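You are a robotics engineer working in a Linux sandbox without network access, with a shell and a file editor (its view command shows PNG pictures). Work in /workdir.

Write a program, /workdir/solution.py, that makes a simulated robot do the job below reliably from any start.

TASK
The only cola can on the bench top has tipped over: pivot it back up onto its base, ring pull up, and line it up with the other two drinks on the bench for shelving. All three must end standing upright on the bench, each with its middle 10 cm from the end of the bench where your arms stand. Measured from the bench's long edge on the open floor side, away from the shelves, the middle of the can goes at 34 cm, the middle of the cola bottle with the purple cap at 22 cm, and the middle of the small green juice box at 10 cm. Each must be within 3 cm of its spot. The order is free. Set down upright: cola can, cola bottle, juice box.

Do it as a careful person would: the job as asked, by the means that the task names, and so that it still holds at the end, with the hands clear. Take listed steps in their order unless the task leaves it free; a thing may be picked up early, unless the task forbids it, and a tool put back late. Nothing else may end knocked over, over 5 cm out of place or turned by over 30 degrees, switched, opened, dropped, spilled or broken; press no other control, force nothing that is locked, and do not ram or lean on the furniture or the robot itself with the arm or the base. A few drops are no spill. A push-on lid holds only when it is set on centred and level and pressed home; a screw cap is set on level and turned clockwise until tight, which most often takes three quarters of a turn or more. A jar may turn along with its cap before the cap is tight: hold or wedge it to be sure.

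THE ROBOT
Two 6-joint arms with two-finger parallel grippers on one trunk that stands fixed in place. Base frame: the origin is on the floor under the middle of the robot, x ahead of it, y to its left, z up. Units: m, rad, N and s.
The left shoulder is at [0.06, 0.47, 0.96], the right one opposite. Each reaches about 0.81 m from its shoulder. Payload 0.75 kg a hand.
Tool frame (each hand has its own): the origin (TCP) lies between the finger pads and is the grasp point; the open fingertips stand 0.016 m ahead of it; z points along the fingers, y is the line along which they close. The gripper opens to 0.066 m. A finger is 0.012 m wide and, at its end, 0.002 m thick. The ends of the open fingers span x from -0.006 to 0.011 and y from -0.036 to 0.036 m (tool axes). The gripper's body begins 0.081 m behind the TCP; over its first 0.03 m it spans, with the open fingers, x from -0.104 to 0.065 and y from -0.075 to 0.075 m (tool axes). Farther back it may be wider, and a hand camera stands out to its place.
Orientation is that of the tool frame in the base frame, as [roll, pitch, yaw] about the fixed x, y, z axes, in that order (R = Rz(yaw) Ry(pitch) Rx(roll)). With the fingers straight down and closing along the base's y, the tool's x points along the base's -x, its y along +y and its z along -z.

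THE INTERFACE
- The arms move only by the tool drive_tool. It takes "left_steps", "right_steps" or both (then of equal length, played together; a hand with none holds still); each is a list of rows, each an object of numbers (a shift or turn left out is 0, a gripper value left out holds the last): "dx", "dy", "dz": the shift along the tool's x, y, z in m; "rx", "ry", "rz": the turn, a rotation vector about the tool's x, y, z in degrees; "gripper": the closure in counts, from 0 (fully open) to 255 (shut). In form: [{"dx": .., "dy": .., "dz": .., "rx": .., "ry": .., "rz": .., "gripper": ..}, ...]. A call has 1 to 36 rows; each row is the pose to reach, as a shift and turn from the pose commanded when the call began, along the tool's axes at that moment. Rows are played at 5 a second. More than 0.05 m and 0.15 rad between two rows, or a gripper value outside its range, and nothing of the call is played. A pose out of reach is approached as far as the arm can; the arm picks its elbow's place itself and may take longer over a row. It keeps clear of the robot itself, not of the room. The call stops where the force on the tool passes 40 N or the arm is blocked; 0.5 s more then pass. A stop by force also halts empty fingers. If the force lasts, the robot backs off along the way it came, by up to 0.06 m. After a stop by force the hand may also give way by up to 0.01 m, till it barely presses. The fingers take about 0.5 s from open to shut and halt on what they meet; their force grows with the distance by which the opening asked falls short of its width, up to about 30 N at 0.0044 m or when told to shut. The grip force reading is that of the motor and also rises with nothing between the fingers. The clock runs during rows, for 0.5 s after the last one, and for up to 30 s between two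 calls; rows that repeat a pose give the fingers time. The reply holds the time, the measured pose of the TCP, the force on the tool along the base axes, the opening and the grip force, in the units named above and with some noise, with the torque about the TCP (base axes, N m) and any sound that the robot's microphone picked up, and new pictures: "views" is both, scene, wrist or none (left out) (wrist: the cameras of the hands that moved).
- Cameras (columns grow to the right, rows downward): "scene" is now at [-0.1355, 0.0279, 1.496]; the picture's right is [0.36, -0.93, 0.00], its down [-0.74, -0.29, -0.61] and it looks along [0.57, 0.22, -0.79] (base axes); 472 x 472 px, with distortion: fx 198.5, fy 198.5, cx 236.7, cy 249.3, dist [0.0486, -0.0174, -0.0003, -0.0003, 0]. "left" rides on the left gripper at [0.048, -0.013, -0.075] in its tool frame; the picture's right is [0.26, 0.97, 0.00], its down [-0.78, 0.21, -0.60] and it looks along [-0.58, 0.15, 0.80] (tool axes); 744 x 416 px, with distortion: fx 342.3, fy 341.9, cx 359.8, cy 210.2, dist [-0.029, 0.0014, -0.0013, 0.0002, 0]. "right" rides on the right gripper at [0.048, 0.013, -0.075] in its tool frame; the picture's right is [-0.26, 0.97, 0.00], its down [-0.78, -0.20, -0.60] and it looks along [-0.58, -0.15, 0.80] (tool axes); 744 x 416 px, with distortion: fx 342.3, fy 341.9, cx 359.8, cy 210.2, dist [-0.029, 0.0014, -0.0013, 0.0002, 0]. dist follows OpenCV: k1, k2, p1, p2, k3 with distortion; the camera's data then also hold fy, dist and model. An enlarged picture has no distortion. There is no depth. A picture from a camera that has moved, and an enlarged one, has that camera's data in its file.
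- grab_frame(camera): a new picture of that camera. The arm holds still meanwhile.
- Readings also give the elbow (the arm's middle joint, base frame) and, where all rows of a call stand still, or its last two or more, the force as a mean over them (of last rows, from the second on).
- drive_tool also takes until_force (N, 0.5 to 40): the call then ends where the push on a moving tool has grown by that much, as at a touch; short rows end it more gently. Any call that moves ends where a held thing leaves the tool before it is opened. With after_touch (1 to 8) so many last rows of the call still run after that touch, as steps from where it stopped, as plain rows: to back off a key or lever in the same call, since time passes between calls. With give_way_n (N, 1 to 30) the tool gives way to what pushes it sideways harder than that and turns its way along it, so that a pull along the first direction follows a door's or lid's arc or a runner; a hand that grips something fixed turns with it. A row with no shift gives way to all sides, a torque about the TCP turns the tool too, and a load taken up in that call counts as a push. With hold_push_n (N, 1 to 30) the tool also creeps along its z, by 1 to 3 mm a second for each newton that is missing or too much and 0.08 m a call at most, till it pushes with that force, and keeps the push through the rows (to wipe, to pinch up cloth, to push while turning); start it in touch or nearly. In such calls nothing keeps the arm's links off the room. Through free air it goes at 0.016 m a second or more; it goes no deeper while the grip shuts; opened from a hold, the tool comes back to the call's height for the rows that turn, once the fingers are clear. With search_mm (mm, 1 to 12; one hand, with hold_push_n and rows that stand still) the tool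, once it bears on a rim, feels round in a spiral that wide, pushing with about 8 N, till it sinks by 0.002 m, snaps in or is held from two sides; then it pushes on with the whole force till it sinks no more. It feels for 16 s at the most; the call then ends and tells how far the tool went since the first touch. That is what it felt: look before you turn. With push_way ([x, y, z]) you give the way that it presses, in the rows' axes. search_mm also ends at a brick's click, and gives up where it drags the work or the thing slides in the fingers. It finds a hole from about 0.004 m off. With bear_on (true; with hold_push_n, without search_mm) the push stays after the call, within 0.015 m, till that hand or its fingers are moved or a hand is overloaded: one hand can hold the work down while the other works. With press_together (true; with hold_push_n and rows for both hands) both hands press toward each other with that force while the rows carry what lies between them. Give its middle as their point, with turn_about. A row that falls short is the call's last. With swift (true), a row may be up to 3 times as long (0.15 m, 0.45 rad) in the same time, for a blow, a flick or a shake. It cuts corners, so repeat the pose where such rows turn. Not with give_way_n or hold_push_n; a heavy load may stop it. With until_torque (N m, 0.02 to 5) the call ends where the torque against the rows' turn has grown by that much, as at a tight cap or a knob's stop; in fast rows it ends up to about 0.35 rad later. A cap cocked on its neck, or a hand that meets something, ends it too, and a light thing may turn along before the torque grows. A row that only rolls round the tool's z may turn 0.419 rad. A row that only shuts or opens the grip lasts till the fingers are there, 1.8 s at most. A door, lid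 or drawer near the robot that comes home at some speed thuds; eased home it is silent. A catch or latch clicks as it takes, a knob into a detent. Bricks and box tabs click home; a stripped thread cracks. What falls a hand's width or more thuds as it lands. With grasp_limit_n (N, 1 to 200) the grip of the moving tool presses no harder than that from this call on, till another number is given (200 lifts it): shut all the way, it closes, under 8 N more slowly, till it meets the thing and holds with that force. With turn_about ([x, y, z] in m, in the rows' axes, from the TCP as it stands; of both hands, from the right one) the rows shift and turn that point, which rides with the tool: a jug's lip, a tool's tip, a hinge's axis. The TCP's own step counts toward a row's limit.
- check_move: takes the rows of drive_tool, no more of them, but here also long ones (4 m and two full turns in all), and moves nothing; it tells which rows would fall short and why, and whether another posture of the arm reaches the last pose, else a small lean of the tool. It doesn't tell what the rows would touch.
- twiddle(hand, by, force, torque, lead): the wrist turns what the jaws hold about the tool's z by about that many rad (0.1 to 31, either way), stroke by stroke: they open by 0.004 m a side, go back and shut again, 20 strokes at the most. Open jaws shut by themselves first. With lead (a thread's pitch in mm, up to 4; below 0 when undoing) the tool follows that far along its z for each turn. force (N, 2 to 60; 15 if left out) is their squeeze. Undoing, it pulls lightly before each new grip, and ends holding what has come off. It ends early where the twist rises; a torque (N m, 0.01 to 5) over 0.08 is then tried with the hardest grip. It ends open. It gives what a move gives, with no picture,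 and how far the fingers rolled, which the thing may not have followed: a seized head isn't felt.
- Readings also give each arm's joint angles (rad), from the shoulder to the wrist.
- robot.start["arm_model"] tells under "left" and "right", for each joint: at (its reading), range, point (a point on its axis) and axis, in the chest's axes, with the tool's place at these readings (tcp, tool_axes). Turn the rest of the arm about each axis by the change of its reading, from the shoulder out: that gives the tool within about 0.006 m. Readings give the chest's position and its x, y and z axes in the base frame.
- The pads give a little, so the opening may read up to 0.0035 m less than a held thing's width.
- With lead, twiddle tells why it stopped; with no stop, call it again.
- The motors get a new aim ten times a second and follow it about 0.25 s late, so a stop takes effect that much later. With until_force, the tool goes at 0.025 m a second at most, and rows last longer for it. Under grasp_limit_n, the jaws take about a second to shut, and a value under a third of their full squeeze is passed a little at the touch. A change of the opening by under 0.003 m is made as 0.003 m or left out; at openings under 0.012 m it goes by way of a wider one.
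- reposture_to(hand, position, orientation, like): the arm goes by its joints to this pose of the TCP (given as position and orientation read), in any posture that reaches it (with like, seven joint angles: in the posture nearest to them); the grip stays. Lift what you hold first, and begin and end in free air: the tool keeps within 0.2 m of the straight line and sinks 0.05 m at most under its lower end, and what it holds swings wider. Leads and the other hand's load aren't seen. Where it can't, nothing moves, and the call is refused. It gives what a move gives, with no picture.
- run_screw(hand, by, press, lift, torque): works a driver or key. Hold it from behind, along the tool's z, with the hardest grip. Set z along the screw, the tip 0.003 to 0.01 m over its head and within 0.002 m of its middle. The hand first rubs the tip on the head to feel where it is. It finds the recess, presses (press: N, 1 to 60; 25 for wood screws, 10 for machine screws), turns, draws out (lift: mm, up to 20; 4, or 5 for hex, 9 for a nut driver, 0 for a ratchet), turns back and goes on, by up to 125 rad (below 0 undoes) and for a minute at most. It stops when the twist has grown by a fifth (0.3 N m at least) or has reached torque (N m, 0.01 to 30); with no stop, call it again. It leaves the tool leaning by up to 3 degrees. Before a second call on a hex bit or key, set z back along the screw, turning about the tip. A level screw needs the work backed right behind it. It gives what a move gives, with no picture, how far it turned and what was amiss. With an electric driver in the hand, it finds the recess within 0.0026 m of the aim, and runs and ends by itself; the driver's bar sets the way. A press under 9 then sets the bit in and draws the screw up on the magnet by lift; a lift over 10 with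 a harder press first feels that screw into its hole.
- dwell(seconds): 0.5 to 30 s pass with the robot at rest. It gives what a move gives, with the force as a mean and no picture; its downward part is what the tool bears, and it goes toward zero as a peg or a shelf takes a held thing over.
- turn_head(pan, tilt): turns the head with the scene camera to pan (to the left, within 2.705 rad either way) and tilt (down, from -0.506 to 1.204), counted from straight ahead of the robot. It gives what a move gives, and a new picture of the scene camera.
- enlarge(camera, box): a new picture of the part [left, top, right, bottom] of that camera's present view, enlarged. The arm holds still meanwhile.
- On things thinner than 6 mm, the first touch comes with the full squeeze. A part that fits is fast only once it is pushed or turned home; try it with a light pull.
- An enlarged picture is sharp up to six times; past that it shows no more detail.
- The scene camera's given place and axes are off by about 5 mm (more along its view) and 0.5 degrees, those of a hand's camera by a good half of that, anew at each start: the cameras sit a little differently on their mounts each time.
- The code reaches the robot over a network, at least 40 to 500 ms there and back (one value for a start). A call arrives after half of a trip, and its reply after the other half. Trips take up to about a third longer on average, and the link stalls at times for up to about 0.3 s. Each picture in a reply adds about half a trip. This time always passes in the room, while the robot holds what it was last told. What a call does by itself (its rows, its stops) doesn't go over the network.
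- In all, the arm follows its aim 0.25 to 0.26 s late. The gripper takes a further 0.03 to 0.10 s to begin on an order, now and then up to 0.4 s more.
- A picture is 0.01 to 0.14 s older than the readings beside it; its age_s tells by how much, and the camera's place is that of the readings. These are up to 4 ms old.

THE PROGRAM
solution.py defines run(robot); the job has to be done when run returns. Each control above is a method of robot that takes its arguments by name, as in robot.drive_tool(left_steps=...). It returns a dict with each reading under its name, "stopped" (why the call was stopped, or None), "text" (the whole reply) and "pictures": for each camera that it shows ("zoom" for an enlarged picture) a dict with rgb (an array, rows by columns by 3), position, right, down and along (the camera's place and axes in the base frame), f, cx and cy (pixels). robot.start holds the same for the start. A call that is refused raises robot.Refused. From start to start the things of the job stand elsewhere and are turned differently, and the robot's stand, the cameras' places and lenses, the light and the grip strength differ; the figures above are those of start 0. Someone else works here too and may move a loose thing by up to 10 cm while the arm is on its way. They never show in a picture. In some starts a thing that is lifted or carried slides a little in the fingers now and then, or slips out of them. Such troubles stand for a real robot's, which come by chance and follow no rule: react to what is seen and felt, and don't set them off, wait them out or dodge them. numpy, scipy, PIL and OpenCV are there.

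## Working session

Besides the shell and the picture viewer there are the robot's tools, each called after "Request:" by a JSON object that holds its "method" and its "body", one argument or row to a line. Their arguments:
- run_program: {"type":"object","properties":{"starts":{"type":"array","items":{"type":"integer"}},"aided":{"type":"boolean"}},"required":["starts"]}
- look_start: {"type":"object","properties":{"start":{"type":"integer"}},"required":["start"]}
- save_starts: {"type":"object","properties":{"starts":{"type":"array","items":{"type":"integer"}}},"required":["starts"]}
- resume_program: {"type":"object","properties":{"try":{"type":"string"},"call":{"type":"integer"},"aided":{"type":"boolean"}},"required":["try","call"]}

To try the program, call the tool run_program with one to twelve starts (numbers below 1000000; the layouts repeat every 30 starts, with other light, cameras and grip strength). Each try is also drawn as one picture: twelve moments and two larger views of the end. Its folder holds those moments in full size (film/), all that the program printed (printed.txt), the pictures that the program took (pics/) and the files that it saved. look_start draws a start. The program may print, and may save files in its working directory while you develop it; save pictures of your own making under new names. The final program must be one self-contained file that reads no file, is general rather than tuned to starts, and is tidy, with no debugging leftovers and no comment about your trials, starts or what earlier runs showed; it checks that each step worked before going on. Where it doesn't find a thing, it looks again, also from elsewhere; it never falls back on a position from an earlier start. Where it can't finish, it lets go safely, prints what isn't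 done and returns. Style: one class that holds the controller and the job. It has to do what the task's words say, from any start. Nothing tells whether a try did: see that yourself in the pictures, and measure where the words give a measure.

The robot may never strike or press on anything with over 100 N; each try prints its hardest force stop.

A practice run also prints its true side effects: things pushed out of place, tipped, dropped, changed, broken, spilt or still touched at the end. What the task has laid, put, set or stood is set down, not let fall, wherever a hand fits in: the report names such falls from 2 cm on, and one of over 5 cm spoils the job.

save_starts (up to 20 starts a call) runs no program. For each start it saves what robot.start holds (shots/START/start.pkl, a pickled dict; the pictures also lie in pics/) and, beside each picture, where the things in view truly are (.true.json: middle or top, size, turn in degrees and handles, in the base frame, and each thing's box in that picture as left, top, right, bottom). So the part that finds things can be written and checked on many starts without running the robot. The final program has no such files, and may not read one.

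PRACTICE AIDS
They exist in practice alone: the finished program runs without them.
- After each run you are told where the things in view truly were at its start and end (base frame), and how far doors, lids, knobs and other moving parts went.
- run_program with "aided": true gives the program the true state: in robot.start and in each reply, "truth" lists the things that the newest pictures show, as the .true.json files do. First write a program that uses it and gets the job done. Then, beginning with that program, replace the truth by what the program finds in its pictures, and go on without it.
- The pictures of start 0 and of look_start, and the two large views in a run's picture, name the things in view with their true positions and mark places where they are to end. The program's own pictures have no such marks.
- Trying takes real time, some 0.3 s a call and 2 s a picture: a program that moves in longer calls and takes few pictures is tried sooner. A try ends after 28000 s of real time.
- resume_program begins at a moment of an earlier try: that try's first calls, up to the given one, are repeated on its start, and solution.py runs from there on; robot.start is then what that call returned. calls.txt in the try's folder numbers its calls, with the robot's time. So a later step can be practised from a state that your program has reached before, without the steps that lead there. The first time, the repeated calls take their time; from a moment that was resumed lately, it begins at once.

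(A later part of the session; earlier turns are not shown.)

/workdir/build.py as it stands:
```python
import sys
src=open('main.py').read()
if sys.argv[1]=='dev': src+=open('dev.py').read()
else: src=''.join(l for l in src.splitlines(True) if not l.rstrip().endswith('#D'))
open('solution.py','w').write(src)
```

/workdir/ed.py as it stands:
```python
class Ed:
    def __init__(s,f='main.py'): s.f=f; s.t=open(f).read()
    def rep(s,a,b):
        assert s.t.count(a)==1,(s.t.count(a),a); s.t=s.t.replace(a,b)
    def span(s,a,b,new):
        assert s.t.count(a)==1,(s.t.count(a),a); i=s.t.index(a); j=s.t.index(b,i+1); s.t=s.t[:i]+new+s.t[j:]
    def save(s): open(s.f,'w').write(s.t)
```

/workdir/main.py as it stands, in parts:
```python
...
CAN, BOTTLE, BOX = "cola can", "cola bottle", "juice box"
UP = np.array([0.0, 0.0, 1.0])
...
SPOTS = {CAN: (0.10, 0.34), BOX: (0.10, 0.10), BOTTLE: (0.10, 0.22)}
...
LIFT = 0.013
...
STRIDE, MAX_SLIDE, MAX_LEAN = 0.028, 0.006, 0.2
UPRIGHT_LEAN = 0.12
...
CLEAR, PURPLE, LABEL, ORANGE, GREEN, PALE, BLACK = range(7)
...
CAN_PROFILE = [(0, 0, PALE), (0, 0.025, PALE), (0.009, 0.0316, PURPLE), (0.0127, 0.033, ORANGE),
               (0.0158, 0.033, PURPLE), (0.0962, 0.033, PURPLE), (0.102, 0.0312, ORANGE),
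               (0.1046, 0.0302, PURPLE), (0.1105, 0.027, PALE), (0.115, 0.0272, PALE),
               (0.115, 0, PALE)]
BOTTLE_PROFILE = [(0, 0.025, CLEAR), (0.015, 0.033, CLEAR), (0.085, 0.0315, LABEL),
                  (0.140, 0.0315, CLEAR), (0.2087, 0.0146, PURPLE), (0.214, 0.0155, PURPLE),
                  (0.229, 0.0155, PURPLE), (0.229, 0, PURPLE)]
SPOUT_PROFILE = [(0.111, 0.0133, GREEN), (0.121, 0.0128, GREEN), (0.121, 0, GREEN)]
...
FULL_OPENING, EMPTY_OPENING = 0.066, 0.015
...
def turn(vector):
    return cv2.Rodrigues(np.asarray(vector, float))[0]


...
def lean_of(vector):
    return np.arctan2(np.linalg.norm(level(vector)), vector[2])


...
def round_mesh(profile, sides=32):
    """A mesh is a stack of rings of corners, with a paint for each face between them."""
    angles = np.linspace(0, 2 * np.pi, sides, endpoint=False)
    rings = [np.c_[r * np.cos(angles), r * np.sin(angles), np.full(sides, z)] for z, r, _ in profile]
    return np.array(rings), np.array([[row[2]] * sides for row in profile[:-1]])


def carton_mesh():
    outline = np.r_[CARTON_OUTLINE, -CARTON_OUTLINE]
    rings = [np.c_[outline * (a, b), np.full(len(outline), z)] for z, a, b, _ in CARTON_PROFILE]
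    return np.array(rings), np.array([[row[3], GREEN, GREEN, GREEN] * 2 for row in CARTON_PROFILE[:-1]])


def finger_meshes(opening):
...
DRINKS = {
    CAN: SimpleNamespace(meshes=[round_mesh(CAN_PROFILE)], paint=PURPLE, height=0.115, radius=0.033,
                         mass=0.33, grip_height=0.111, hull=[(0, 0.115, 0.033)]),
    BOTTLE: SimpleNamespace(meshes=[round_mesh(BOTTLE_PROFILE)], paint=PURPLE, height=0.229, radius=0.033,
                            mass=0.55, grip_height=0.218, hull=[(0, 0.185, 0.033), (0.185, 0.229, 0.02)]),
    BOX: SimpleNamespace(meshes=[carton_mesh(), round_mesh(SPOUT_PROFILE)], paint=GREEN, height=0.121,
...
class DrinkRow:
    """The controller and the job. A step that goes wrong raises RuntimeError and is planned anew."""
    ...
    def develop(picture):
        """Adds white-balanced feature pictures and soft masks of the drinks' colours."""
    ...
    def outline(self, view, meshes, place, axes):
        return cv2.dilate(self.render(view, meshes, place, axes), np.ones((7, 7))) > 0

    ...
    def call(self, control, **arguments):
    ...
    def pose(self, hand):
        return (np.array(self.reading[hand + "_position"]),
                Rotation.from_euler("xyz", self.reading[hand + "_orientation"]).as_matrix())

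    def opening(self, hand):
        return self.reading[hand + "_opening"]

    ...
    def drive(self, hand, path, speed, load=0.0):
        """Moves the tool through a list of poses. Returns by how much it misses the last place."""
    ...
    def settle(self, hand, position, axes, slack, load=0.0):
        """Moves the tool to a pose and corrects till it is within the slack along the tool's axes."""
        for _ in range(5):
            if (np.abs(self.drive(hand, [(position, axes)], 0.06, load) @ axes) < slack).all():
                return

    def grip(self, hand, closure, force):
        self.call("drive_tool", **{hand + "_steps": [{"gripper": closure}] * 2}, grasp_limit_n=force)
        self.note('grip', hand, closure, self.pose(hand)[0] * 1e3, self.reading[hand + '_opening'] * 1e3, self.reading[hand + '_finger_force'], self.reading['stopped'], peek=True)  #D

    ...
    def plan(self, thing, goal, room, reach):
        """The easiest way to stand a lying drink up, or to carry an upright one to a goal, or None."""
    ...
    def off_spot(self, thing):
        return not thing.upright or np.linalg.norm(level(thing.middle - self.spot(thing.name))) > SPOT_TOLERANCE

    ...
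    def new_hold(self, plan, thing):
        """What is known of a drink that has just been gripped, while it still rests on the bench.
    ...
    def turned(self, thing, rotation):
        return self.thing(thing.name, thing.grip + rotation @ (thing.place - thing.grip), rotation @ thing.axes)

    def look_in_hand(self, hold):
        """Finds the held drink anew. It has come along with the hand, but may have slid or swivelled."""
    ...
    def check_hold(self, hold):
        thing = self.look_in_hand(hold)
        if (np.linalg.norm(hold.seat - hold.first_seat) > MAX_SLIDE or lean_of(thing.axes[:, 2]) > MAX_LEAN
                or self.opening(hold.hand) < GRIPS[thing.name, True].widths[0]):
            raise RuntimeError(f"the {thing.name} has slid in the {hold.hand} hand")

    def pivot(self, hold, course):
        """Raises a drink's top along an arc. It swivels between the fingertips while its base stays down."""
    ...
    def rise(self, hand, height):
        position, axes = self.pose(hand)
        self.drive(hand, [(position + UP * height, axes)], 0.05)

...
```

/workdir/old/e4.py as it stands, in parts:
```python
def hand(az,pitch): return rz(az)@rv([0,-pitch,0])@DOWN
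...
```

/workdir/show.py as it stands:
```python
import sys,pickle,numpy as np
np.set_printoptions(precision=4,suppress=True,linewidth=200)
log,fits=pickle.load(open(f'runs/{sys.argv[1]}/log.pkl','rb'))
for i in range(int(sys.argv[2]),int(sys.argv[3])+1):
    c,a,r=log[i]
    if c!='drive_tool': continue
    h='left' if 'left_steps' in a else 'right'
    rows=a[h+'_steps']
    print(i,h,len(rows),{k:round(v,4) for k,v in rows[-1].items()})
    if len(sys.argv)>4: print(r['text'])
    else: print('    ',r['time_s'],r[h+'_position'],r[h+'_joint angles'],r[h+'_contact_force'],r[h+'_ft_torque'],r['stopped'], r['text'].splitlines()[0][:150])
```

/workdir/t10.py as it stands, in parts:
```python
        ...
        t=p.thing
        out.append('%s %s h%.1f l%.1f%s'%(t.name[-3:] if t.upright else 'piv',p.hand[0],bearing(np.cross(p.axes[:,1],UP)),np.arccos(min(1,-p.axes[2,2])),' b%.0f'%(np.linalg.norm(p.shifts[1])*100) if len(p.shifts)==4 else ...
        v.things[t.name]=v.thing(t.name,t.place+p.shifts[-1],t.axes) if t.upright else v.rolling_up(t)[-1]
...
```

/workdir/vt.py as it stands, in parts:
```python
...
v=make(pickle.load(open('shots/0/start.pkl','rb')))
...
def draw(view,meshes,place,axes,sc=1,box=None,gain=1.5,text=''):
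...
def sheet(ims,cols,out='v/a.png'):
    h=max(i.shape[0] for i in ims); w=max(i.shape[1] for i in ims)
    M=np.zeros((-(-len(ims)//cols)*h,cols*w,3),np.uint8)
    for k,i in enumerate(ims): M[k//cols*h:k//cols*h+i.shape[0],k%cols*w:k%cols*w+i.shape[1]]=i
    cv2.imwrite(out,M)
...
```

```bash
cd /workdir && cat x1.py; sed -n 84,96p runs/018_start13/calls.txt | cut -c1-200; python show.py 018_start6 197 200 1 | cut -c1-400; grep -n "" runs/018_start13/out.txt | grep -A14 "^[0-9]*:89 " | cut -c1-170
```

```text
import pickle
np.set_printoptions(precision=1, suppress=True, linewidth=250)
def run(robot):
    st=dict(robot.start); st['arm_model']=pickle.load(open('/workdir/shots/2/start.pkl','rb'))['arm_model']
    d=DrinkRow(SimpleNamespace(start=st)); d.robot=robot; d.note=lambda *a,**k:None
    h='left'; q0=d.inverse(h,*d.pose(h),d.joints(h))[0]; j0=d.joints(h); cur=[np.zeros(6)]; P0,A0=d.pose(h); u0=unit(d.outward(h,P0))
    def go(s,e,back,n=1):
        base=d.inverse(h,P0-u0*back*1e-3,A0,q0)[0]-q0
        new=np.array([0,s,e,0,0,0])*1e-3+base
        o,A=d.forward(h,q0+cur[0])[:2]; rows=[]
        for k in range(1,n+1):
            p,R=d.forward(h,q0+cur[0]+(new-cur[0])*k/n)[:2]
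            rows.append(dict(zip(("dx", "dy", "dz", "rx", "ry", "rz"),np.r_[A.T@(p-o),np.degrees(turn_vector(A.T@R))].tolist())))
        r=d.call('drive_tool',left_steps=rows,views='scene'); cur[0]=new
        t=r['truth']; t=t['things'] if isinstance(t,dict) else t; t=[a for a in t if a['name']==BOTTLE]
        F=np.array(r['left_contact_force']); w=d.pose(h)[0]-0.2*d.pose(h)[1][:,2]; u=unit(d.outward(h,w))
        print(s,e,back,'lag',((d.joints(h)-j0-base)*1e3).round().astype(int)[1:3],'z %.1f'%(d.pose(h)[0][2]*1e3),'Fr %.0f Fz %.0f'%(F@u,F[2]),'t2 %.1f'%(np.cross(w-d.shoulders[h],F)@np.cross(u,UP)),[(np.array(a['centre'])*1e3,a['tilt']) for a in t],(r['stopped'] or '')[:18])
        if r['stopped']: raise SystemExit
    try:
        go(-30,0,0); go(-66,0,0)
        for b in range(10,130,10): go(-66,16,b,2)
    except SystemExit: pass
84 80.4 s enlarge
85 80.5 s grab_frame
86 82.2 s drive_tool
87 82.3 s enlarge
88 82.4 s grab_frame
89 84.9 s drive_tool
90 85.0 s grab_frame
91 85.0 s grab_frame
92 86.5 s drive_tool
93 86.5 s grab_frame
94 87.1 s grab_frame
95 88.9 s drive_tool
96 89.9 s drive_tool
197 left 2 {'gripper': 255}
time_s: 185.2
left_position: [0.4594, 0.2954, 0.9164]
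left_orientation: [3.072, 0.602, 2.14]
left_contact_force: [3.7, 1.4, 8.4]
left_mean force: [0.34, 1.61, 6.72]
left_ft_torque: [-0.11, 0.54, -0.27]
left_opening: 0.0597
left_finger_force: 15.5
left_joint angles: [0.26, 0.108, 0.0, 2.068, 0.675, 0.555, -1.23]
left_elbow: [0.149, 0.4459, 1.2521]
right_position: [0.3261, -0.2515, 1.119]
right_orientation: [3.138, 0.302, -2.545]
right_contact_force: [8.6, 8.6, 6.3]
right_mean force: [8.2, 8.03, 5.41]
right_ft_torque: [0.16, -0.13, 0.06]
right_opening: 0.0661
right_finger_force: 0.1
right_joint angles: [0.703, -0.234, 0.0, 1.656, -0.028, 1.419, 0.105]
right_elbow: [0.0511, -0.4781, 1.2659]
left joints allow a turn about the tool's z of: [1.745, -4.189]
chest position: [-0.0001, -0.0, 0.96]
chest axes: [[1.0, 0.0, 0.0002], [0.0, 1.0, 0.0], [-0.0002, 0.0, 1.0]]
head pan, tilt: [0.222, 0.848]
200 left 2 {'dx': -0.0236, 'dy': 0.0047, 'dz': -0.028, 'rx': -1.5407, 'ry': -2.2678, 'rz': 1.0712}
time_s: 188.5
left_position: [0.4604, 0.2957, 0.9374]
left_orientation: [3.06, 0.614, 2.134]
left_contact_force: [6.4, -0.7, 2.3]
left_ft_torque: [-0.05, 0.36, -0.21]
left_opening: 0.011
left_finger_force: 0.0
left_joint angles: [0.258, 0.068, 0.0, 2.047, 0.634, 0.593, -1.178]
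left_elbow: [0.1371, 0.4501, 1.2549]
right_position: [0.326, -0.2515, 1.119]
right_orientation: [3.138, 0.3, -2.545]
right_contact_force: [0.1, -0.2, 1.5]
right_ft_torque: [-0.16, 0.15, -0.01]
right_opening: 0.0661
right_finger_force: 0.0
right_joint angles: [0.703, -0.234, 0.0, 1.656, -0.028, 1.419, 0.105]
right_elbow: [0.0511, -0.4781, 1.2659]
left joints allow a turn about the tool's z of: [1.745, -4.189]
chest position: [-0.0, -0.0, 0.96]
chest axes: [[1.0, 0.0, 0.0], [0.0, 1.0, 0.0], [0.0, 0.0, 1.0]]
head pan, tilt: [0.222, 0.848]
stopped in row 2 (left hand): the held thing left the tool; the commanded pose is now the measured one
113:89 84.9 grip right 255 [503.  -93.1 885.9] 45.80 7.70 None
114:91 84.9 held right seat [5.5 0.  2.8] lean [-1.7  1.9] 2.51 merits [59.5 59.3 57.3 25.8 30.2] fit 0.71 0.70
115:      TRUE juice box [497. -96. 859.] yaw 103.0 tilt 1
116:92 86.5 drive right [502.8 -93.9 901.3] miss [-0.2 -0.8  2.4] [ 0.2 -0.5  0.1] F [1.8, -0.5, -8.2] 46.40 el 1.33 rows 2
117:      TRUE juice box [496. -95. 859.] yaw 103.0 tilt 1
118:93 86.5 held right seat [12.8 -0.1 14. ] lean [0.4 0.3] 0.53 merits [64.6 64.2 64.2 26.6 27. ] fit 0.75 0.75
119:93 86.5 ABORT the juice box has slid in the right hand
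120:94 86.5 held right seat [14.  -0.1 16.1] lean [0.5 0.4] 0.62 merits [63.3 63.  63.1 32.6 27.4] fit 0.73 0.75
121:      TRUE juice box [498. -94. 859.] yaw 103.0 tilt 0
122:95 88.9 drive right [504.3 -93.3 901.8] miss [1.5 0.6 4.5] [ 0.2 -0.8 -0. ] F [12.7, 13.4, 3.3] 45.20 el 1.33 rows 2
123:      TRUE juice box [497. -94. 859.] yaw 103.0 tilt 1
124:96 89.9 drive right [503.2 -93.5 901.1] miss [0.4 0.4 3.3] [ 0.2 -0.3  0.4] F [3.4, 3.0, 5.6] 45.20 el 1.33 rows 2
125:      TRUE juice box [497. -95. 859.] yaw 102.0 tilt 1
126:97 90.8 drive right [502.3 -94.1 898.3] miss [-0.5 -0.2  1.2] [-0.1  0.1 -0.3] F [-7.1, -9.7, 5.3] 45.50 el 1.33 rows 2
127:      TRUE juice box [498. -94. 859.] yaw 102.0 tilt 0
```

```bash
cd /workdir && cat > x2.py <<'EOF'

import pickle
np.set_printoptions(precision=1, suppress=True, linewidth=250)
def run(robot):
    st=dict(robot.start); st['arm_model']=pickle.load(open('/workdir/shots/13/start.pkl','rb'))['arm_model']
    d=DrinkRow(SimpleNamespace(start=st)); d.robot=robot; d.note=lambda *a,**k:None
    h='right'; d.lead[h]=np.array([0,0.01,-0.008,0,0,0])
    def tell(tag):
        r=d.call('grab_frame',camera=h); t=r['truth']; t=t['things'] if isinstance(t,dict) else t; t=[a for a in t if a['name']==BOX]
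        print(tag,d.pose(h)[0]*1e3,'%.1f'%(d.opening(h)*1e3),d.reading[h+'_finger_force'],d.reading[h+'_contact_force'],[(np.array(a['centre'])*1e3,a['tilt']) for a in t])
    P,A=d.pose(h)
    for force in (10,10,13,16):
        d.grip(h,255,force); tell('grip %d'%force)
        d.drive(h,[(P+UP*.013,A)],0.02,0.15); tell('  up')
        d.call('dwell',seconds=2); tell('  dwell')
        d.drive(h,[(P,A)],0.02,0.15); tell('  down')
        d.grip(h,0,force); d.settle(h,P,A,0.002)
EOF
cat main.py x2.py > solution.py
```

```text
(no output)
```

Request:
{"method": "resume_program", "body": {
  "try": "018_start13",
  "call": 88,
  "aided": true
}}

```text
start 13: the program ran to its end; ended at 123 s after 43 calls; force stops 0; side effects: none; picture: runs/019_start13/film.png
truly, at the start (base frame, m): cola can middle [0.403, 0.364, 0.833], turned 45.0 degrees; restocking bench top [1.17, 0.245, 0.8], turned 90.0 degrees; cola bottle middle [0.549, 0.121, 0.913], turned 60.0 degrees; juice box middle [0.498, -0.095, 0.859], turned 104.0 degrees; lid middle [0.498, -0.095, 0.916], turned 104.0 degrees; bottle cap middle [0.549, 0.121, 1.021], turned 60.0 degrees
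truly, at the end (base frame, m): cola can middle [0.467, 0.303, 0.858], turned 53.0 degrees; restocking bench top [1.17, 0.245, 0.8], turned 90.0 degrees; cola bottle middle [0.549, 0.121, 0.913], turned 60.0 degrees; juice box middle [0.497, -0.093, 0.859], turned 103.0 degrees; lid middle [0.497, -0.093, 0.916], turned 103.0 degrees; bottle cap middle [0.549, 0.121, 1.021], turned 60.0 degrees; left bench drawer middle [0.632, 0.041, 0.681], slid to 0.0 (shut 0.0, open 0.38)
truly, parts that move: left bench drawer slides from 0 (shut) to 380 (open) mm: 0 at the start, 0 to 0 on the way, 0 at the end
grip 10 [502.9 -93.1 885.6] 45.8 8.5 [-6.3, -6.3, 2.7] [(array([498., -94., 859.]), 0)]
  up [502.  -92.  901.3] 45.5 7.4 [1.2, 0.9, -4.1] [(array([497., -93., 859.]), 1)]
  dwell [501.9 -91.5 902.5] 45.2 8.0 [2.3, 2.0, -2.0] [(array([497., -92., 860.]), 1)]
  down [504.4 -91.  893.9] 45.5 8.9 [0.4, 2.0, 12.5] [(array([498., -92., 859.]), 1)]
grip 10 [502.  -95.  881.9] 45.8 8.4 [-0.4, -0.5, 4.4] [(array([498., -96., 859.]), 1)]
  up [501.9 -91.2 898.4] 45.8 8.2 [2.8, 2.8, -10.5] [(array([497., -92., 876.]), 2)]
  dwell [502.  -90.  900.2] 45.8 7.9 [11.1, 11.7, -6.3] [(array([498., -91., 878.]), 2)]
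  down [502.3 -95.1 886.3] 45.8 8.4 [1.3, 2.0, 4.3] [(array([498., -96., 864.]), 2)]
grip 13 [504.1 -90.9 885.1] 45.5 11.3 [-4.2, -4.4, 3.5] [(array([499., -92., 859.]), 1)]
  up [502.3 -91.2 898.2] 45.5 12.0 [11.3, 11.4, -8.6] [(array([497., -92., 873.]), 1)]
  dwell [502.2 -91.  899. ] 45.5 12.4 [15.8, 14.8, -7.5] [(array([497., -92., 874.]), 1)]
  down [500.2 -93.9 885. ] 45.5 12.6 [1.4, 1.4, 6.9] [(array([495., -95., 859.]), 1)]
grip 16 [503.6 -93.1 886.6] 44.9 13.9 [-0.6, -0.8, 3.8] [(array([496., -95., 859.]), 0)]
  up [501.4 -91.9 894.4] 44.9 14.2 [2.0, 1.7, -11.5] [(array([493., -94., 867.]), 1)]
  dwell [501.6 -91.7 895.1] 44.9 14.5 [1.7, 0.1, -11.0] [(array([493., -94., 868.]), 1)]
  down [503.1 -90.9 891.9] 44.9 13.3 [6.1, 6.0, 0.0] [(array([496., -93., 864.]), 1)]
```

```bash
cd /workdir && sed -i 's/for force in (10,10,13,16)/for force in (16,6,7,8,22)/' x2.py && cat main.py x2.py > solution.py
```

```text
(no output)
```

Request:
{"method": "resume_program", "body": {
  "try": "018_start13",
  "call": 88,
  "aided": true
}}

```text
start 13: the program ran to its end; ended at 131 s after 51 calls; force stops 0; side effects: none; picture: runs/020_start13/film.png
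truly, at the start (base frame, m): cola can middle [0.403, 0.364, 0.833], turned 45.0 degrees; restocking bench top [1.17, 0.245, 0.8], turned 90.0 degrees; cola bottle middle [0.549, 0.121, 0.913], turned 60.0 degrees; juice box middle [0.498, -0.095, 0.859], turned 104.0 degrees; lid middle [0.498, -0.095, 0.916], turned 104.0 degrees; bottle cap middle [0.549, 0.121, 1.021], turned 60.0 degrees
truly, at the end (base frame, m): cola can middle [0.467, 0.303, 0.858], turned 53.0 degrees; restocking bench top [1.17, 0.245, 0.8], turned 90.0 degrees; cola bottle middle [0.549, 0.121, 0.913], turned 60.0 degrees; juice box middle [0.499, -0.096, 0.859], turned 103.0 degrees; lid middle [0.499, -0.096, 0.916], turned 103.0 degrees; ring pull middle [0.468, 0.302, 0.914], turned to -0.0 degrees (shut 0.0, open 100.0); bottle cap middle [0.549, 0.121, 1.021], turned 60.0 degrees
truly, parts that move: ring pull turns from 0 (shut) to 100 (open) degrees: -0 at the start, -0 to -0 on the way, -0 at the end; left bench drawer slides from 0 (shut) to 380 (open) mm: 0 at the start, 0 to 0 on the way, 0 at the end
grip 16 [503.3 -92.7 885.8] 45.2 14.3 [-2.2, -1.3, 2.9] [(array([498., -94., 859.]), 0)]
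  up [501.2 -93.1 896.9] 45.2 14.4 [1.6, 1.1, -11.2] [(array([496., -94., 870.]), 1)]
  dwell [501.2 -93.  896.9] 45.2 14.3 [1.7, 0.4, -10.8] [(array([496., -94., 870.]), 1)]
  down [501.9 -93.  889.1] 45.2 14.5 [1.8, 0.7, 3.9] [(array([497., -94., 862.]), 1)]
grip 6 [503.2 -91.3 886.8] 46.1 6.6 [-6.8, -8.1, 1.7] [(array([498., -93., 859.]), 1)]
  up [501.6 -93.1 896.3] 45.8 6.9 [12.9, 13.5, -6.6] [(array([497., -94., 869.]), 1)]
  dwell [501.7 -93.  898.2] 45.8 6.9 [15.4, 17.2, -5.4] [(array([497., -94., 871.]), 1)]
  down [502.2 -93.8 886.6] 45.8 6.8 [-6.1, -6.5, 3.7] [(array([498., -95., 859.]), 1)]
grip 7 [502.8 -90.7 887.6] 46.1 5.0 [-2.1, -3.4, 3.7] [(array([498., -92., 859.]), 1)]
  up [503.2 -92.8 898.9] 45.8 5.0 [7.7, 9.4, -8.7] [(array([498., -94., 871.]), 1)]
  dwell [503.2 -92.8 898.9] 45.8 5.6 [9.6, 9.3, -9.6] [(array([498., -94., 871.]), 1)]
  down [501.7 -93.7 887. ] 45.8 5.4 [-8.7, -10.7, 4.6] [(array([497., -95., 859.]), 0)]
grip 8 [502.6 -92.2 886.4] 45.8 6.5 [-7.5, -7.9, 1.3] [(array([497., -94., 859.]), 1)]
  up [502.  -93.6 896. ] 45.8 6.7 [0.6, 1.4, -11.5] [(array([497., -95., 869.]), 1)]
  dwell [502.  -93.6 896. ] 45.8 6.7 [1.4, 2.5, -11.3] [(array([497., -95., 869.]), 1)]
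  down [502.4 -91.7 890.6] 45.8 6.5 [1.1, 0.3, 4.3] [(array([498., -93., 863.]), 1)]
grip 22 [503.9 -92.2 884.8] 44.7 20.9 [1.6, 1.7, 0.3] [(array([500., -93., 859.]), 0)]
  up [500.3 -91.3 899.3] 44.7 21.1 [2.6, 0.8, -10.9] [(array([496., -92., 874.]), 0)]
  dwell [500.3 -91.3 899.4] 44.7 21.0 [2.2, 0.7, -11.6] [(array([496., -92., 874.]), 0)]
  down [502.9 -94.9 884.8] 44.7 20.6 [1.6, 2.7, 7.5] [(array([499., -96., 859.]), 0)]
```

```bash
cd /workdir && cat > x2.py <<'EOF'

import pickle
np.set_printoptions(precision=1, suppress=True, linewidth=250)
def run(robot):
    st=dict(robot.start); st['arm_model']=pickle.load(open('/workdir/shots/6/start.pkl','rb'))['arm_model']
    d=DrinkRow(SimpleNamespace(start=st)); d.robot=robot; d.note=lambda *a,**k:None
    h='left'; d.lead[h]=np.array([0,0.01,0.008,0,0,0])
    def tell(tag):
        r=d.call('grab_frame',camera=h); t=r['truth']; t=t['things'] if isinstance(t,dict) else t; t=[a for a in t if a['name']==CAN]
        print(tag,d.pose(h)[0]*1e3,'%.1f'%(d.opening(h)*1e3),d.reading[h+'_finger_force'],d.reading[h+'_contact_force'],[(np.array(a['centre'])*1e3,a['tilt']) for a in t])
    P,A=d.pose(h)
    for force,speed in ((18,0.008),(200,0.008),(200,0.03),(26,0.015)):
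        d.grip(h,255,18); tell('grip')
        d.grip(h,255,force); tell('grip %d'%force)
        try:
            d.drive(h,[(P+UP*.008,A)],speed,0.0); tell('  up')
            d.drive(h,[(P+UP*.02,A)],speed,0.33); tell('  up')
            d.drive(h,[(P+UP*0.006,A)],0.02,0.15); tell('  down')
        except RuntimeError as e: print(e)
        d.grip(h,0,force); d.settle(h,P,A,0.002)
EOF
cat main.py x2.py > solution.py
```

```text
(no output)
```

Request:
{"method": "resume_program", "body": {
  "try": "018_start6",
  "call": 225,
  "aided": true
}}

```text
start 6: the program ran to its end; ended at 252 s after 48 calls; force stops 0; side effects: can is still touched; picture: runs/021_start6/film.png
truly, at the start (base frame, m): cola can middle [0.403, 0.364, 0.833], turned 45.0 degrees; restocking bench top [1.17, 0.245, 0.8], turned 90.0 degrees; cola bottle middle [0.626, 0.099, 0.913], turned -88.0 degrees; juice box middle [0.464, -0.042, 0.859], turned 73.0 degrees; lid middle [0.464, -0.042, 0.916], turned 73.0 degrees; bottle cap middle [0.626, 0.099, 1.021], turned -88.0 degrees
truly, at the end (base frame, m): cola can middle [0.462, 0.284, 0.858], turned 47.0 degrees; restocking bench top [1.17, 0.245, 0.8], turned 90.0 degrees; cola bottle middle [0.396, 0.103, 0.913], turned -88.0 degrees; juice box middle [0.388, -0.019, 0.859], turned 73.0 degrees; ring pull middle [0.462, 0.284, 0.914], turned to -0.0 degrees (shut 0.0, open 100.0); bottle cap middle [0.396, 0.103, 1.021], turned -88.0 degrees; lid middle [0.388, -0.019, 0.916], turned 73.0 degrees; left bench drawer middle [0.632, 0.041, 0.681], slid to 0.0 (shut 0.0, open 0.38)
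truly, parts that move: ring pull turns from 0 (shut) to 100 (open) degrees: -0 at the start, -0 to -0 on the way, -0 at the end; left bench drawer slides from 0 (shut) to 380 (open) mm: 0 at the start, 0 to 0 on the way, 0 at the end
grip [451.1 293.5 913.9] 61.9 15.9 [1.3, -2.3, 3.8] [(array([459., 293., 858.]), 0)]
grip 18 [451.1 293.5 913.9] 61.9 15.8 [1.4, -2.0, 3.9] [(array([459., 293., 858.]), 0)]
  up [451.7 294.7 920.5] 55.9 16.5 [-1.3, -0.2, -10.8] [(array([459., 294., 858.]), 0)]
  up [450.4 294.2 935.6] 55.9 15.6 [0.1, -1.1, -15.2] [(array([458., 293., 873.]), 1)]
  down [451.7 291.3 920.8] 55.9 16.2 [2.2, 1.6, 8.4] [(array([458., 292., 858.]), 1)]
grip [450.4 293.1 914.6] 61.6 15.5 [-1.0, -0.7, 6.4] [(array([459., 292., 858.]), 0)]
grip 200 [450.4 292.9 914.7] 61.2 31.1 [-1.3, -1.5, 8.1] [(array([459., 292., 858.]), 0)]
  up [451.2 294.  920.7] 55.5 33.1 [-0.7, -1.3, -10.1] [(array([459., 293., 858.]), 1)]
  up [450.  294.9 934.3] 55.5 33.0 [-0.3, 0.4, -14.1] [(array([457., 294., 872.]), 1)]
  down [451.6 291.3 920.7] 55.5 32.9 [5.2, 1.5, 9.6] [(array([459., 291., 858.]), 1)]
grip [451.2 293.1 913.8] 62.3 15.9 [-1.1, -0.7, 5.8] [(array([459., 292., 858.]), 0)]
grip 200 [451.2 293.1 913.8] 61.9 31.9 [-1.6, -0.8, 7.0] [(array([459., 292., 858.]), 0)]
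  up [450.9 294.7 920.9] 55.5 32.8 [0.9, -2.3, -9.9] [(array([459., 294., 858.]), 1)]
  up [451.  293.6 935.8] 55.5 32.9 [0.8, -0.4, -13.9] [(array([459., 292., 873.]), 1)]
  down [451.4 291.2 920.9] 55.5 32.0 [1.9, 0.7, 8.5] [(array([459., 290., 858.]), 1)]
grip [451.4 294.3 914.8] 59.7 15.9 [4.9, -1.5, 9.7] [(array([461., 291., 858.]), 0)]
grip 26 [451.3 295.5 917.1] 55.9 21.5 [-8.0, 2.9, 8.9] [(array([462., 291., 858.]), 1)]
  up [451.3 292.9 919.5] 55.9 21.0 [-9.8, 3.4, -5.9] [(array([463., 287., 860.]), 1)]
  up [451.8 294.3 933.1] 55.9 20.9 [0.2, -1.9, -14.7] [(array([464., 287., 874.]), 2)]
  down [450.  292.1 917.7] 55.9 20.6 [2.7, 0.7, 3.6] [(array([462., 286., 858.]), 1)]
```

```bash
cd /workdir && cat > fits.py <<'EOF'
exec(open('vt.py').read())
ims=[]
kind=sys.argv[1]; which=sys.argv[2]
for run in sys.argv[3:]:
    run,_,sel=run.partition(':')
    log,fits=pickle.load(open(f'runs/{run}/log.pkl','rb'))
    for k,tag,name,place,axes,pos,sup,cov in fits:
        if tag!=kind or which not in name+' all' or (sel and str(k) not in sel.split(',')): continue
        w=v.develop(list(log[k][2]['pictures'].values())[0]); w['position']=pos
        if tag in('held','near'):
            h=log[k][1]['camera']; r=[l[2] for l in log[:k+1] if 'left_position' in l[2]][-1]
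            w['hidden']=v.outline(w,finger_meshes(r[h+'_opening']),*pose(r,h))
        ims.append(draw(w,DRINKS[name].meshes,place,axes,box=400,text=f'{run[9:]} {k} {sup:.2f} {cov:.2f}'))
sheet(ims,min(4,len(ims)))
EOF
python fits.py held all 018_start6:32,39,73,106,124,147 018_start11:31,36,43 018_start13:31,216,64
```

```text
(no output)
```

View /workdir/v/a.png

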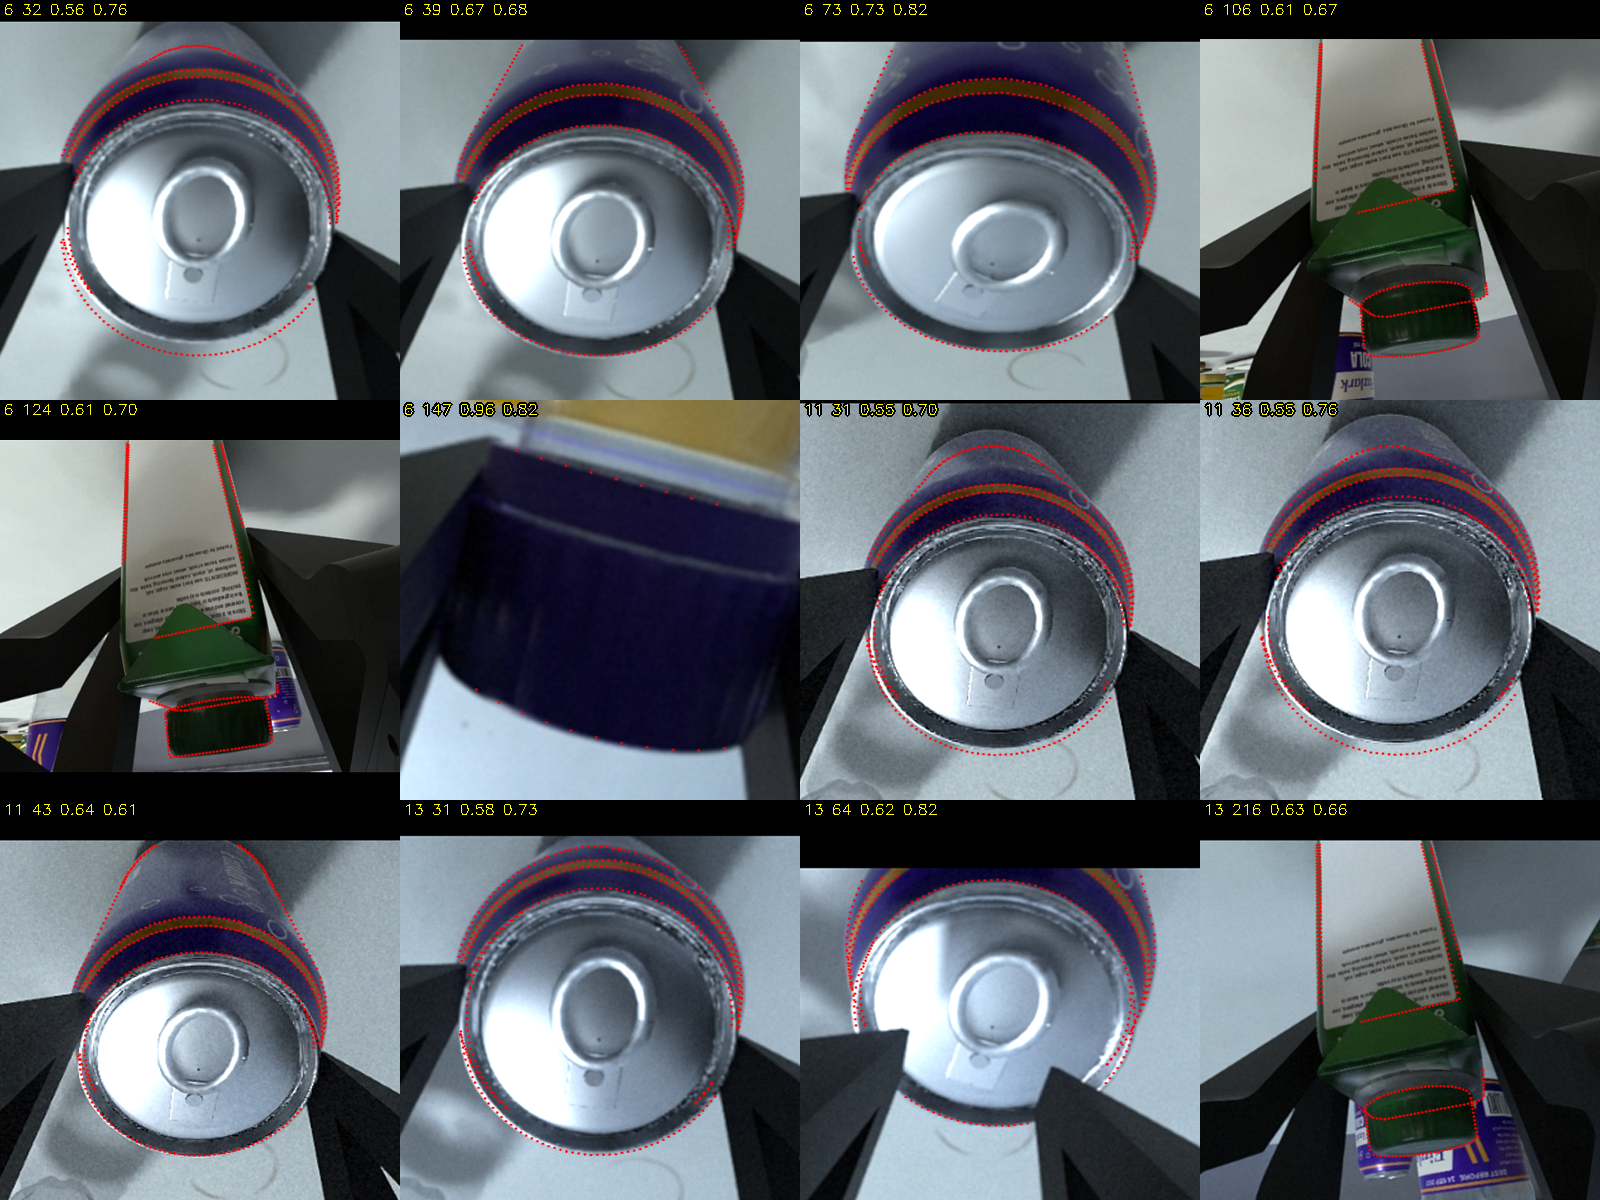

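```bash
cd /workdir && cat > e1.py <<'EOF'
from ed import Ed
e=Ed()
e.rep('UPRIGHT_LEAN = 0.12\n','')
e.rep('FULL_OPENING, EMPTY_OPENING = 0.066, 0.015\n','FULL_OPENING = 0.066\n')
e.span("# A drink's hull is","class DrinkRow:",'''# steady is the lean at which a drink may be let go. Its hull is a set of cylinders
# round its axis: from a height, to a height, radius.
DRINKS = {
    CAN: SimpleNamespace(meshes=[round_mesh(CAN_PROFILE)], paint=PURPLE,
                         height=0.115, radius=0.033, mass=0.33, grip_height=0.111, steady=0.22,
                         hull=[(0, 0.115, 0.033)]),
    BOTTLE: SimpleNamespace(meshes=[round_mesh(BOTTLE_PROFILE)], paint=PURPLE,
                            height=0.229, radius=0.033, mass=0.55, grip_height=0.218, steady=0.10,
                            hull=[(0, 0.185, 0.033), (0.185, 0.229, 0.02)]),
    BOX: SimpleNamespace(meshes=[carton_mesh(), round_mesh(SPOUT_PROFILE)], paint=GREEN,
                         height=0.121, radius=0.029, mass=0.15, grip_height=0.080, steady=0.13,
                         hull=[(0, 0.121, 0.029)]),
}


''')
e.rep('1.0, 1.2), force=10,','1.0, 1.2), force=15,')
e.rep('widths=(0.0535, 0.063)),','widths=(0.0535, 0.0575)),')
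e.rep('widths=(0.024, 0.052)),','widths=(0.030, 0.050)),')
e.rep('''        self.grip(hand, 255, grip.force)
        if not grip.widths[0] < self.opening(hand) < grip.widths[1]:
            raise RuntimeError(f"the {hand} hand has no good hold on the {thing.name}")
        return self.new_hold(plan, thing)
''','''        self.close_on(plan)
        return self.new_hold(plan, thing)

    def close_on(self, plan):
        """Shuts the hand. Fingertips that land on the standing can's shoulder are eased up to its rim."""
        hand, (narrowest, widest) = plan.hand, plan.grip.widths
        self.grip(hand, 255, plan.grip.force)
        for _ in range(4 if plan.thing.name == CAN and plan.thing.upright else 0):
            if self.opening(hand) > widest:
                self.rise(hand, self.opening(hand) - widest + 0.001, 0.007)
        if not narrowest < self.opening(hand) <= widest:
            raise RuntimeError(f"the {hand} hand has no good hold on the {plan.thing.name}")
''')
e.span('''        hold = SimpleNamespace(hand=plan.hand''','''    def turned(''','''        hold = SimpleNamespace(hand=plan.hand, thing=thing, seat=np.array(plan.grip.pad), tare=np.eye(3),
                               standing=(thing.grip + plan.course[-1].grip - plan.thing.grip)[2],
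                               width=self.opening(plan.hand))
        thing = self.look_in_hand(hold)
        hold.tare = turn(np.cross(thing.axes[:, 2], plan.thing.axes[:, 2]))
        hold.thing = self.turned(thing, hold.tare)
        hold.first_seat = hold.seat
        return hold

    def holding(self, hold):
        return self.opening(hold.hand) > hold.width - 0.006

''')
e.span('''    def check_hold(self, hold):''','''    def pivot(''','''    def check_hold(self, hold):
        lean = lean_of(self.look_in_hand(hold).axes[:, 2])
        if not self.holding(hold) or np.linalg.norm(hold.seat - hold.first_seat) > MAX_SLIDE or lean > MAX_LEAN:
            raise RuntimeError(f"the {hold.thing.name} has slid in the {hold.hand} hand")

''')
e.rep('''            if self.opening(hold.hand) < EMPTY_OPENING:
                raise''','''            if not self.holding(hold):
                raise''')
e.rep('''            if self.opening(hold.hand) < EMPTY_OPENING:
                return''','''            if not self.holding(hold):
                return''')
e.rep('> UPRIGHT_LEAN:','> DRINKS[thing.name].steady:')
e.rep('''                self.settle(hand, place + UP * lift, axes, 0.006, load)
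''','''                for _ in range(3):
                    if self.drive(hand, [(place + UP * lift, axes)], 0.02, load)[2] > -LIFT / 2:
                        break
''')
e.rep('def settle(self, hand, position, axes, slack, load=0.0):','def settle(self, hand, position, axes, slack):')
e.rep('[(position, axes)], 0.06, load)','[(position, axes)], 0.06)')
e.rep('(2 if above < step else 5) * step','(1.5 if above < step else 4) * step')
e.rep('''    def rise(self, hand, height):
        position, axes = self.pose(hand)
        self.drive(hand, [(position + UP * height, axes)], 0.05)''','''    def rise(self, hand, height, speed=0.05):
        position, axes = self.pose(hand)
        self.drive(hand, [(position + UP * height, axes)], speed)''')
e.rep('''those that gave the least trouble first."""
        things = [self.things[name] for name in sorted(SPOTS, key=self.failures.get) if name in self.things]
        return [thing for thing in things if self.off_spot(thing)]''','''those that keep giving trouble last."""
        names = sorted(SPOTS, key=lambda name: self.failures[name] // 3)
        return [self.things[name] for name in names if name in self.things and self.off_spot(self.things[name])]''')
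e.save()
EOF
python e1.py && python build.py dev && python -c "import solution" && sed -i "s/np.linalg.norm(p.shifts\[1\])/np.linalg.norm(p.course[1].place-t.place)/; s/len(p.shifts)/len(p.course)/; s/v.things\[t.name\]=v.thing(t.name,t.place+p.shifts.*/v.things[t.name]=p.course[-1]/" t10.py && cat t10.py
cat > sumr.py <<'EOF'
import sys,glob,re,pickle,numpy as np,json
np.set_printoptions(precision=0,suppress=True,linewidth=200)
for run in sorted(sum((glob.glob(f'runs/{a}_start*') for a in sys.argv[1:]),[])):
    out=open(run+'/out.txt').read().splitlines()
    plans=[re.sub(r'cola |juice |eft|ight|eading |ean ','',' '.join(l.split()[3:10])) for l in out if ' PLAN ' in l]
    print(run[5:],out[-1].split()[1],'s |','; '.join(plans))
    print('    seen',[l[l.rindex('['):] for l in out[-3:] if '[' in l])
    for l in out:
        if 'TROUBLE' in l: print('    ',l[:130])
EOF
ls runs/018_start6
```

```text
exec(open('vt.py').read())
rng=np.random.default_rng(int(sys.argv[2]) if len(sys.argv)>2 else 0); move=int(sys.argv[1])
for s in range(30):
    st=pickle.load(open(f'shots/{s}/start.pkl','rb')); v=make(st); T=layout(s)
    v.reading=dict(st)
    for h in PARKING:
        j=v.joints(h)
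        for p,R in v.between([v.pose(h),v.parked(h)],.03,.1): j,ok=v.inverse(h,p,R,j)
        v.reading[h+'_position']=p; v.reading[h+'_orientation']=Rotation.from_matrix(R).as_euler('xyz'); v.reading[h+'_joint angles']=np.insert(j,2,0)
    v.bench=SimpleNamespace(normals=np.eye(3)[:2],offsets=np.array(T['restocking bench']['top'][:2])-[.88,.36])
    v.things={n:true_thing(T,n) for n in SPOTS}
    out=[]; t0=time.time(); when=rng.integers(0,4) if move==1 else 0 if move else -1
    for k in range(10):
        if k==when:
            for _ in range(100):
                n=list(SPOTS)[rng.integers(3)] if move<3 else CAN; t=v.things[n]; d=turn(UP*rng.uniform(0,6.3))[:,0]*rng.uniform(.04,.1); R=turn(UP*rng.uniform(-1,1)*(.5 if move<4 else 3.1))@t.axes
                m=t.middle+d
                if v.bench_margin(m)>(.03 if t.upright else .05) and all(np.linalg.norm(level(o.middle-m))>(.08 if t.upright and o.upright else .11) for o in v.things.values() if o is not t): break
            v.things[n]=v.thing(n,m-R[:,2]*DRINKS[n].height/2,R); out.append(f'<{n[-3:]} {(v.from_edges(m)*100).round()} {bearing(-R[:,2]):.1f}>')
        if not v.misplaced(): break
        p=next(filter(None,v.plans()),None)
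        if p is None: out.append('STUCK'); break
        t=p.thing
        out.append('%s %s h%.1f l%.1f%s'%(t.name[-3:] if t.upright else 'piv',p.hand[0],bearing(np.cross(p.axes[:,1],UP)),np.arccos(min(1,-p.axes[2,2])),' b%.0f'%(np.linalg.norm(p.course[1].place-t.place)*100) if len(p.course)==4 else ''))
        v.things[t.name]=p.course[-1]
    print(s,' | '.join(out),'%.1fs'%(time.time()-t0))
calls.txt
film
film.png
log.pkl
out.txt
pics
printed.txt
solution.py
```

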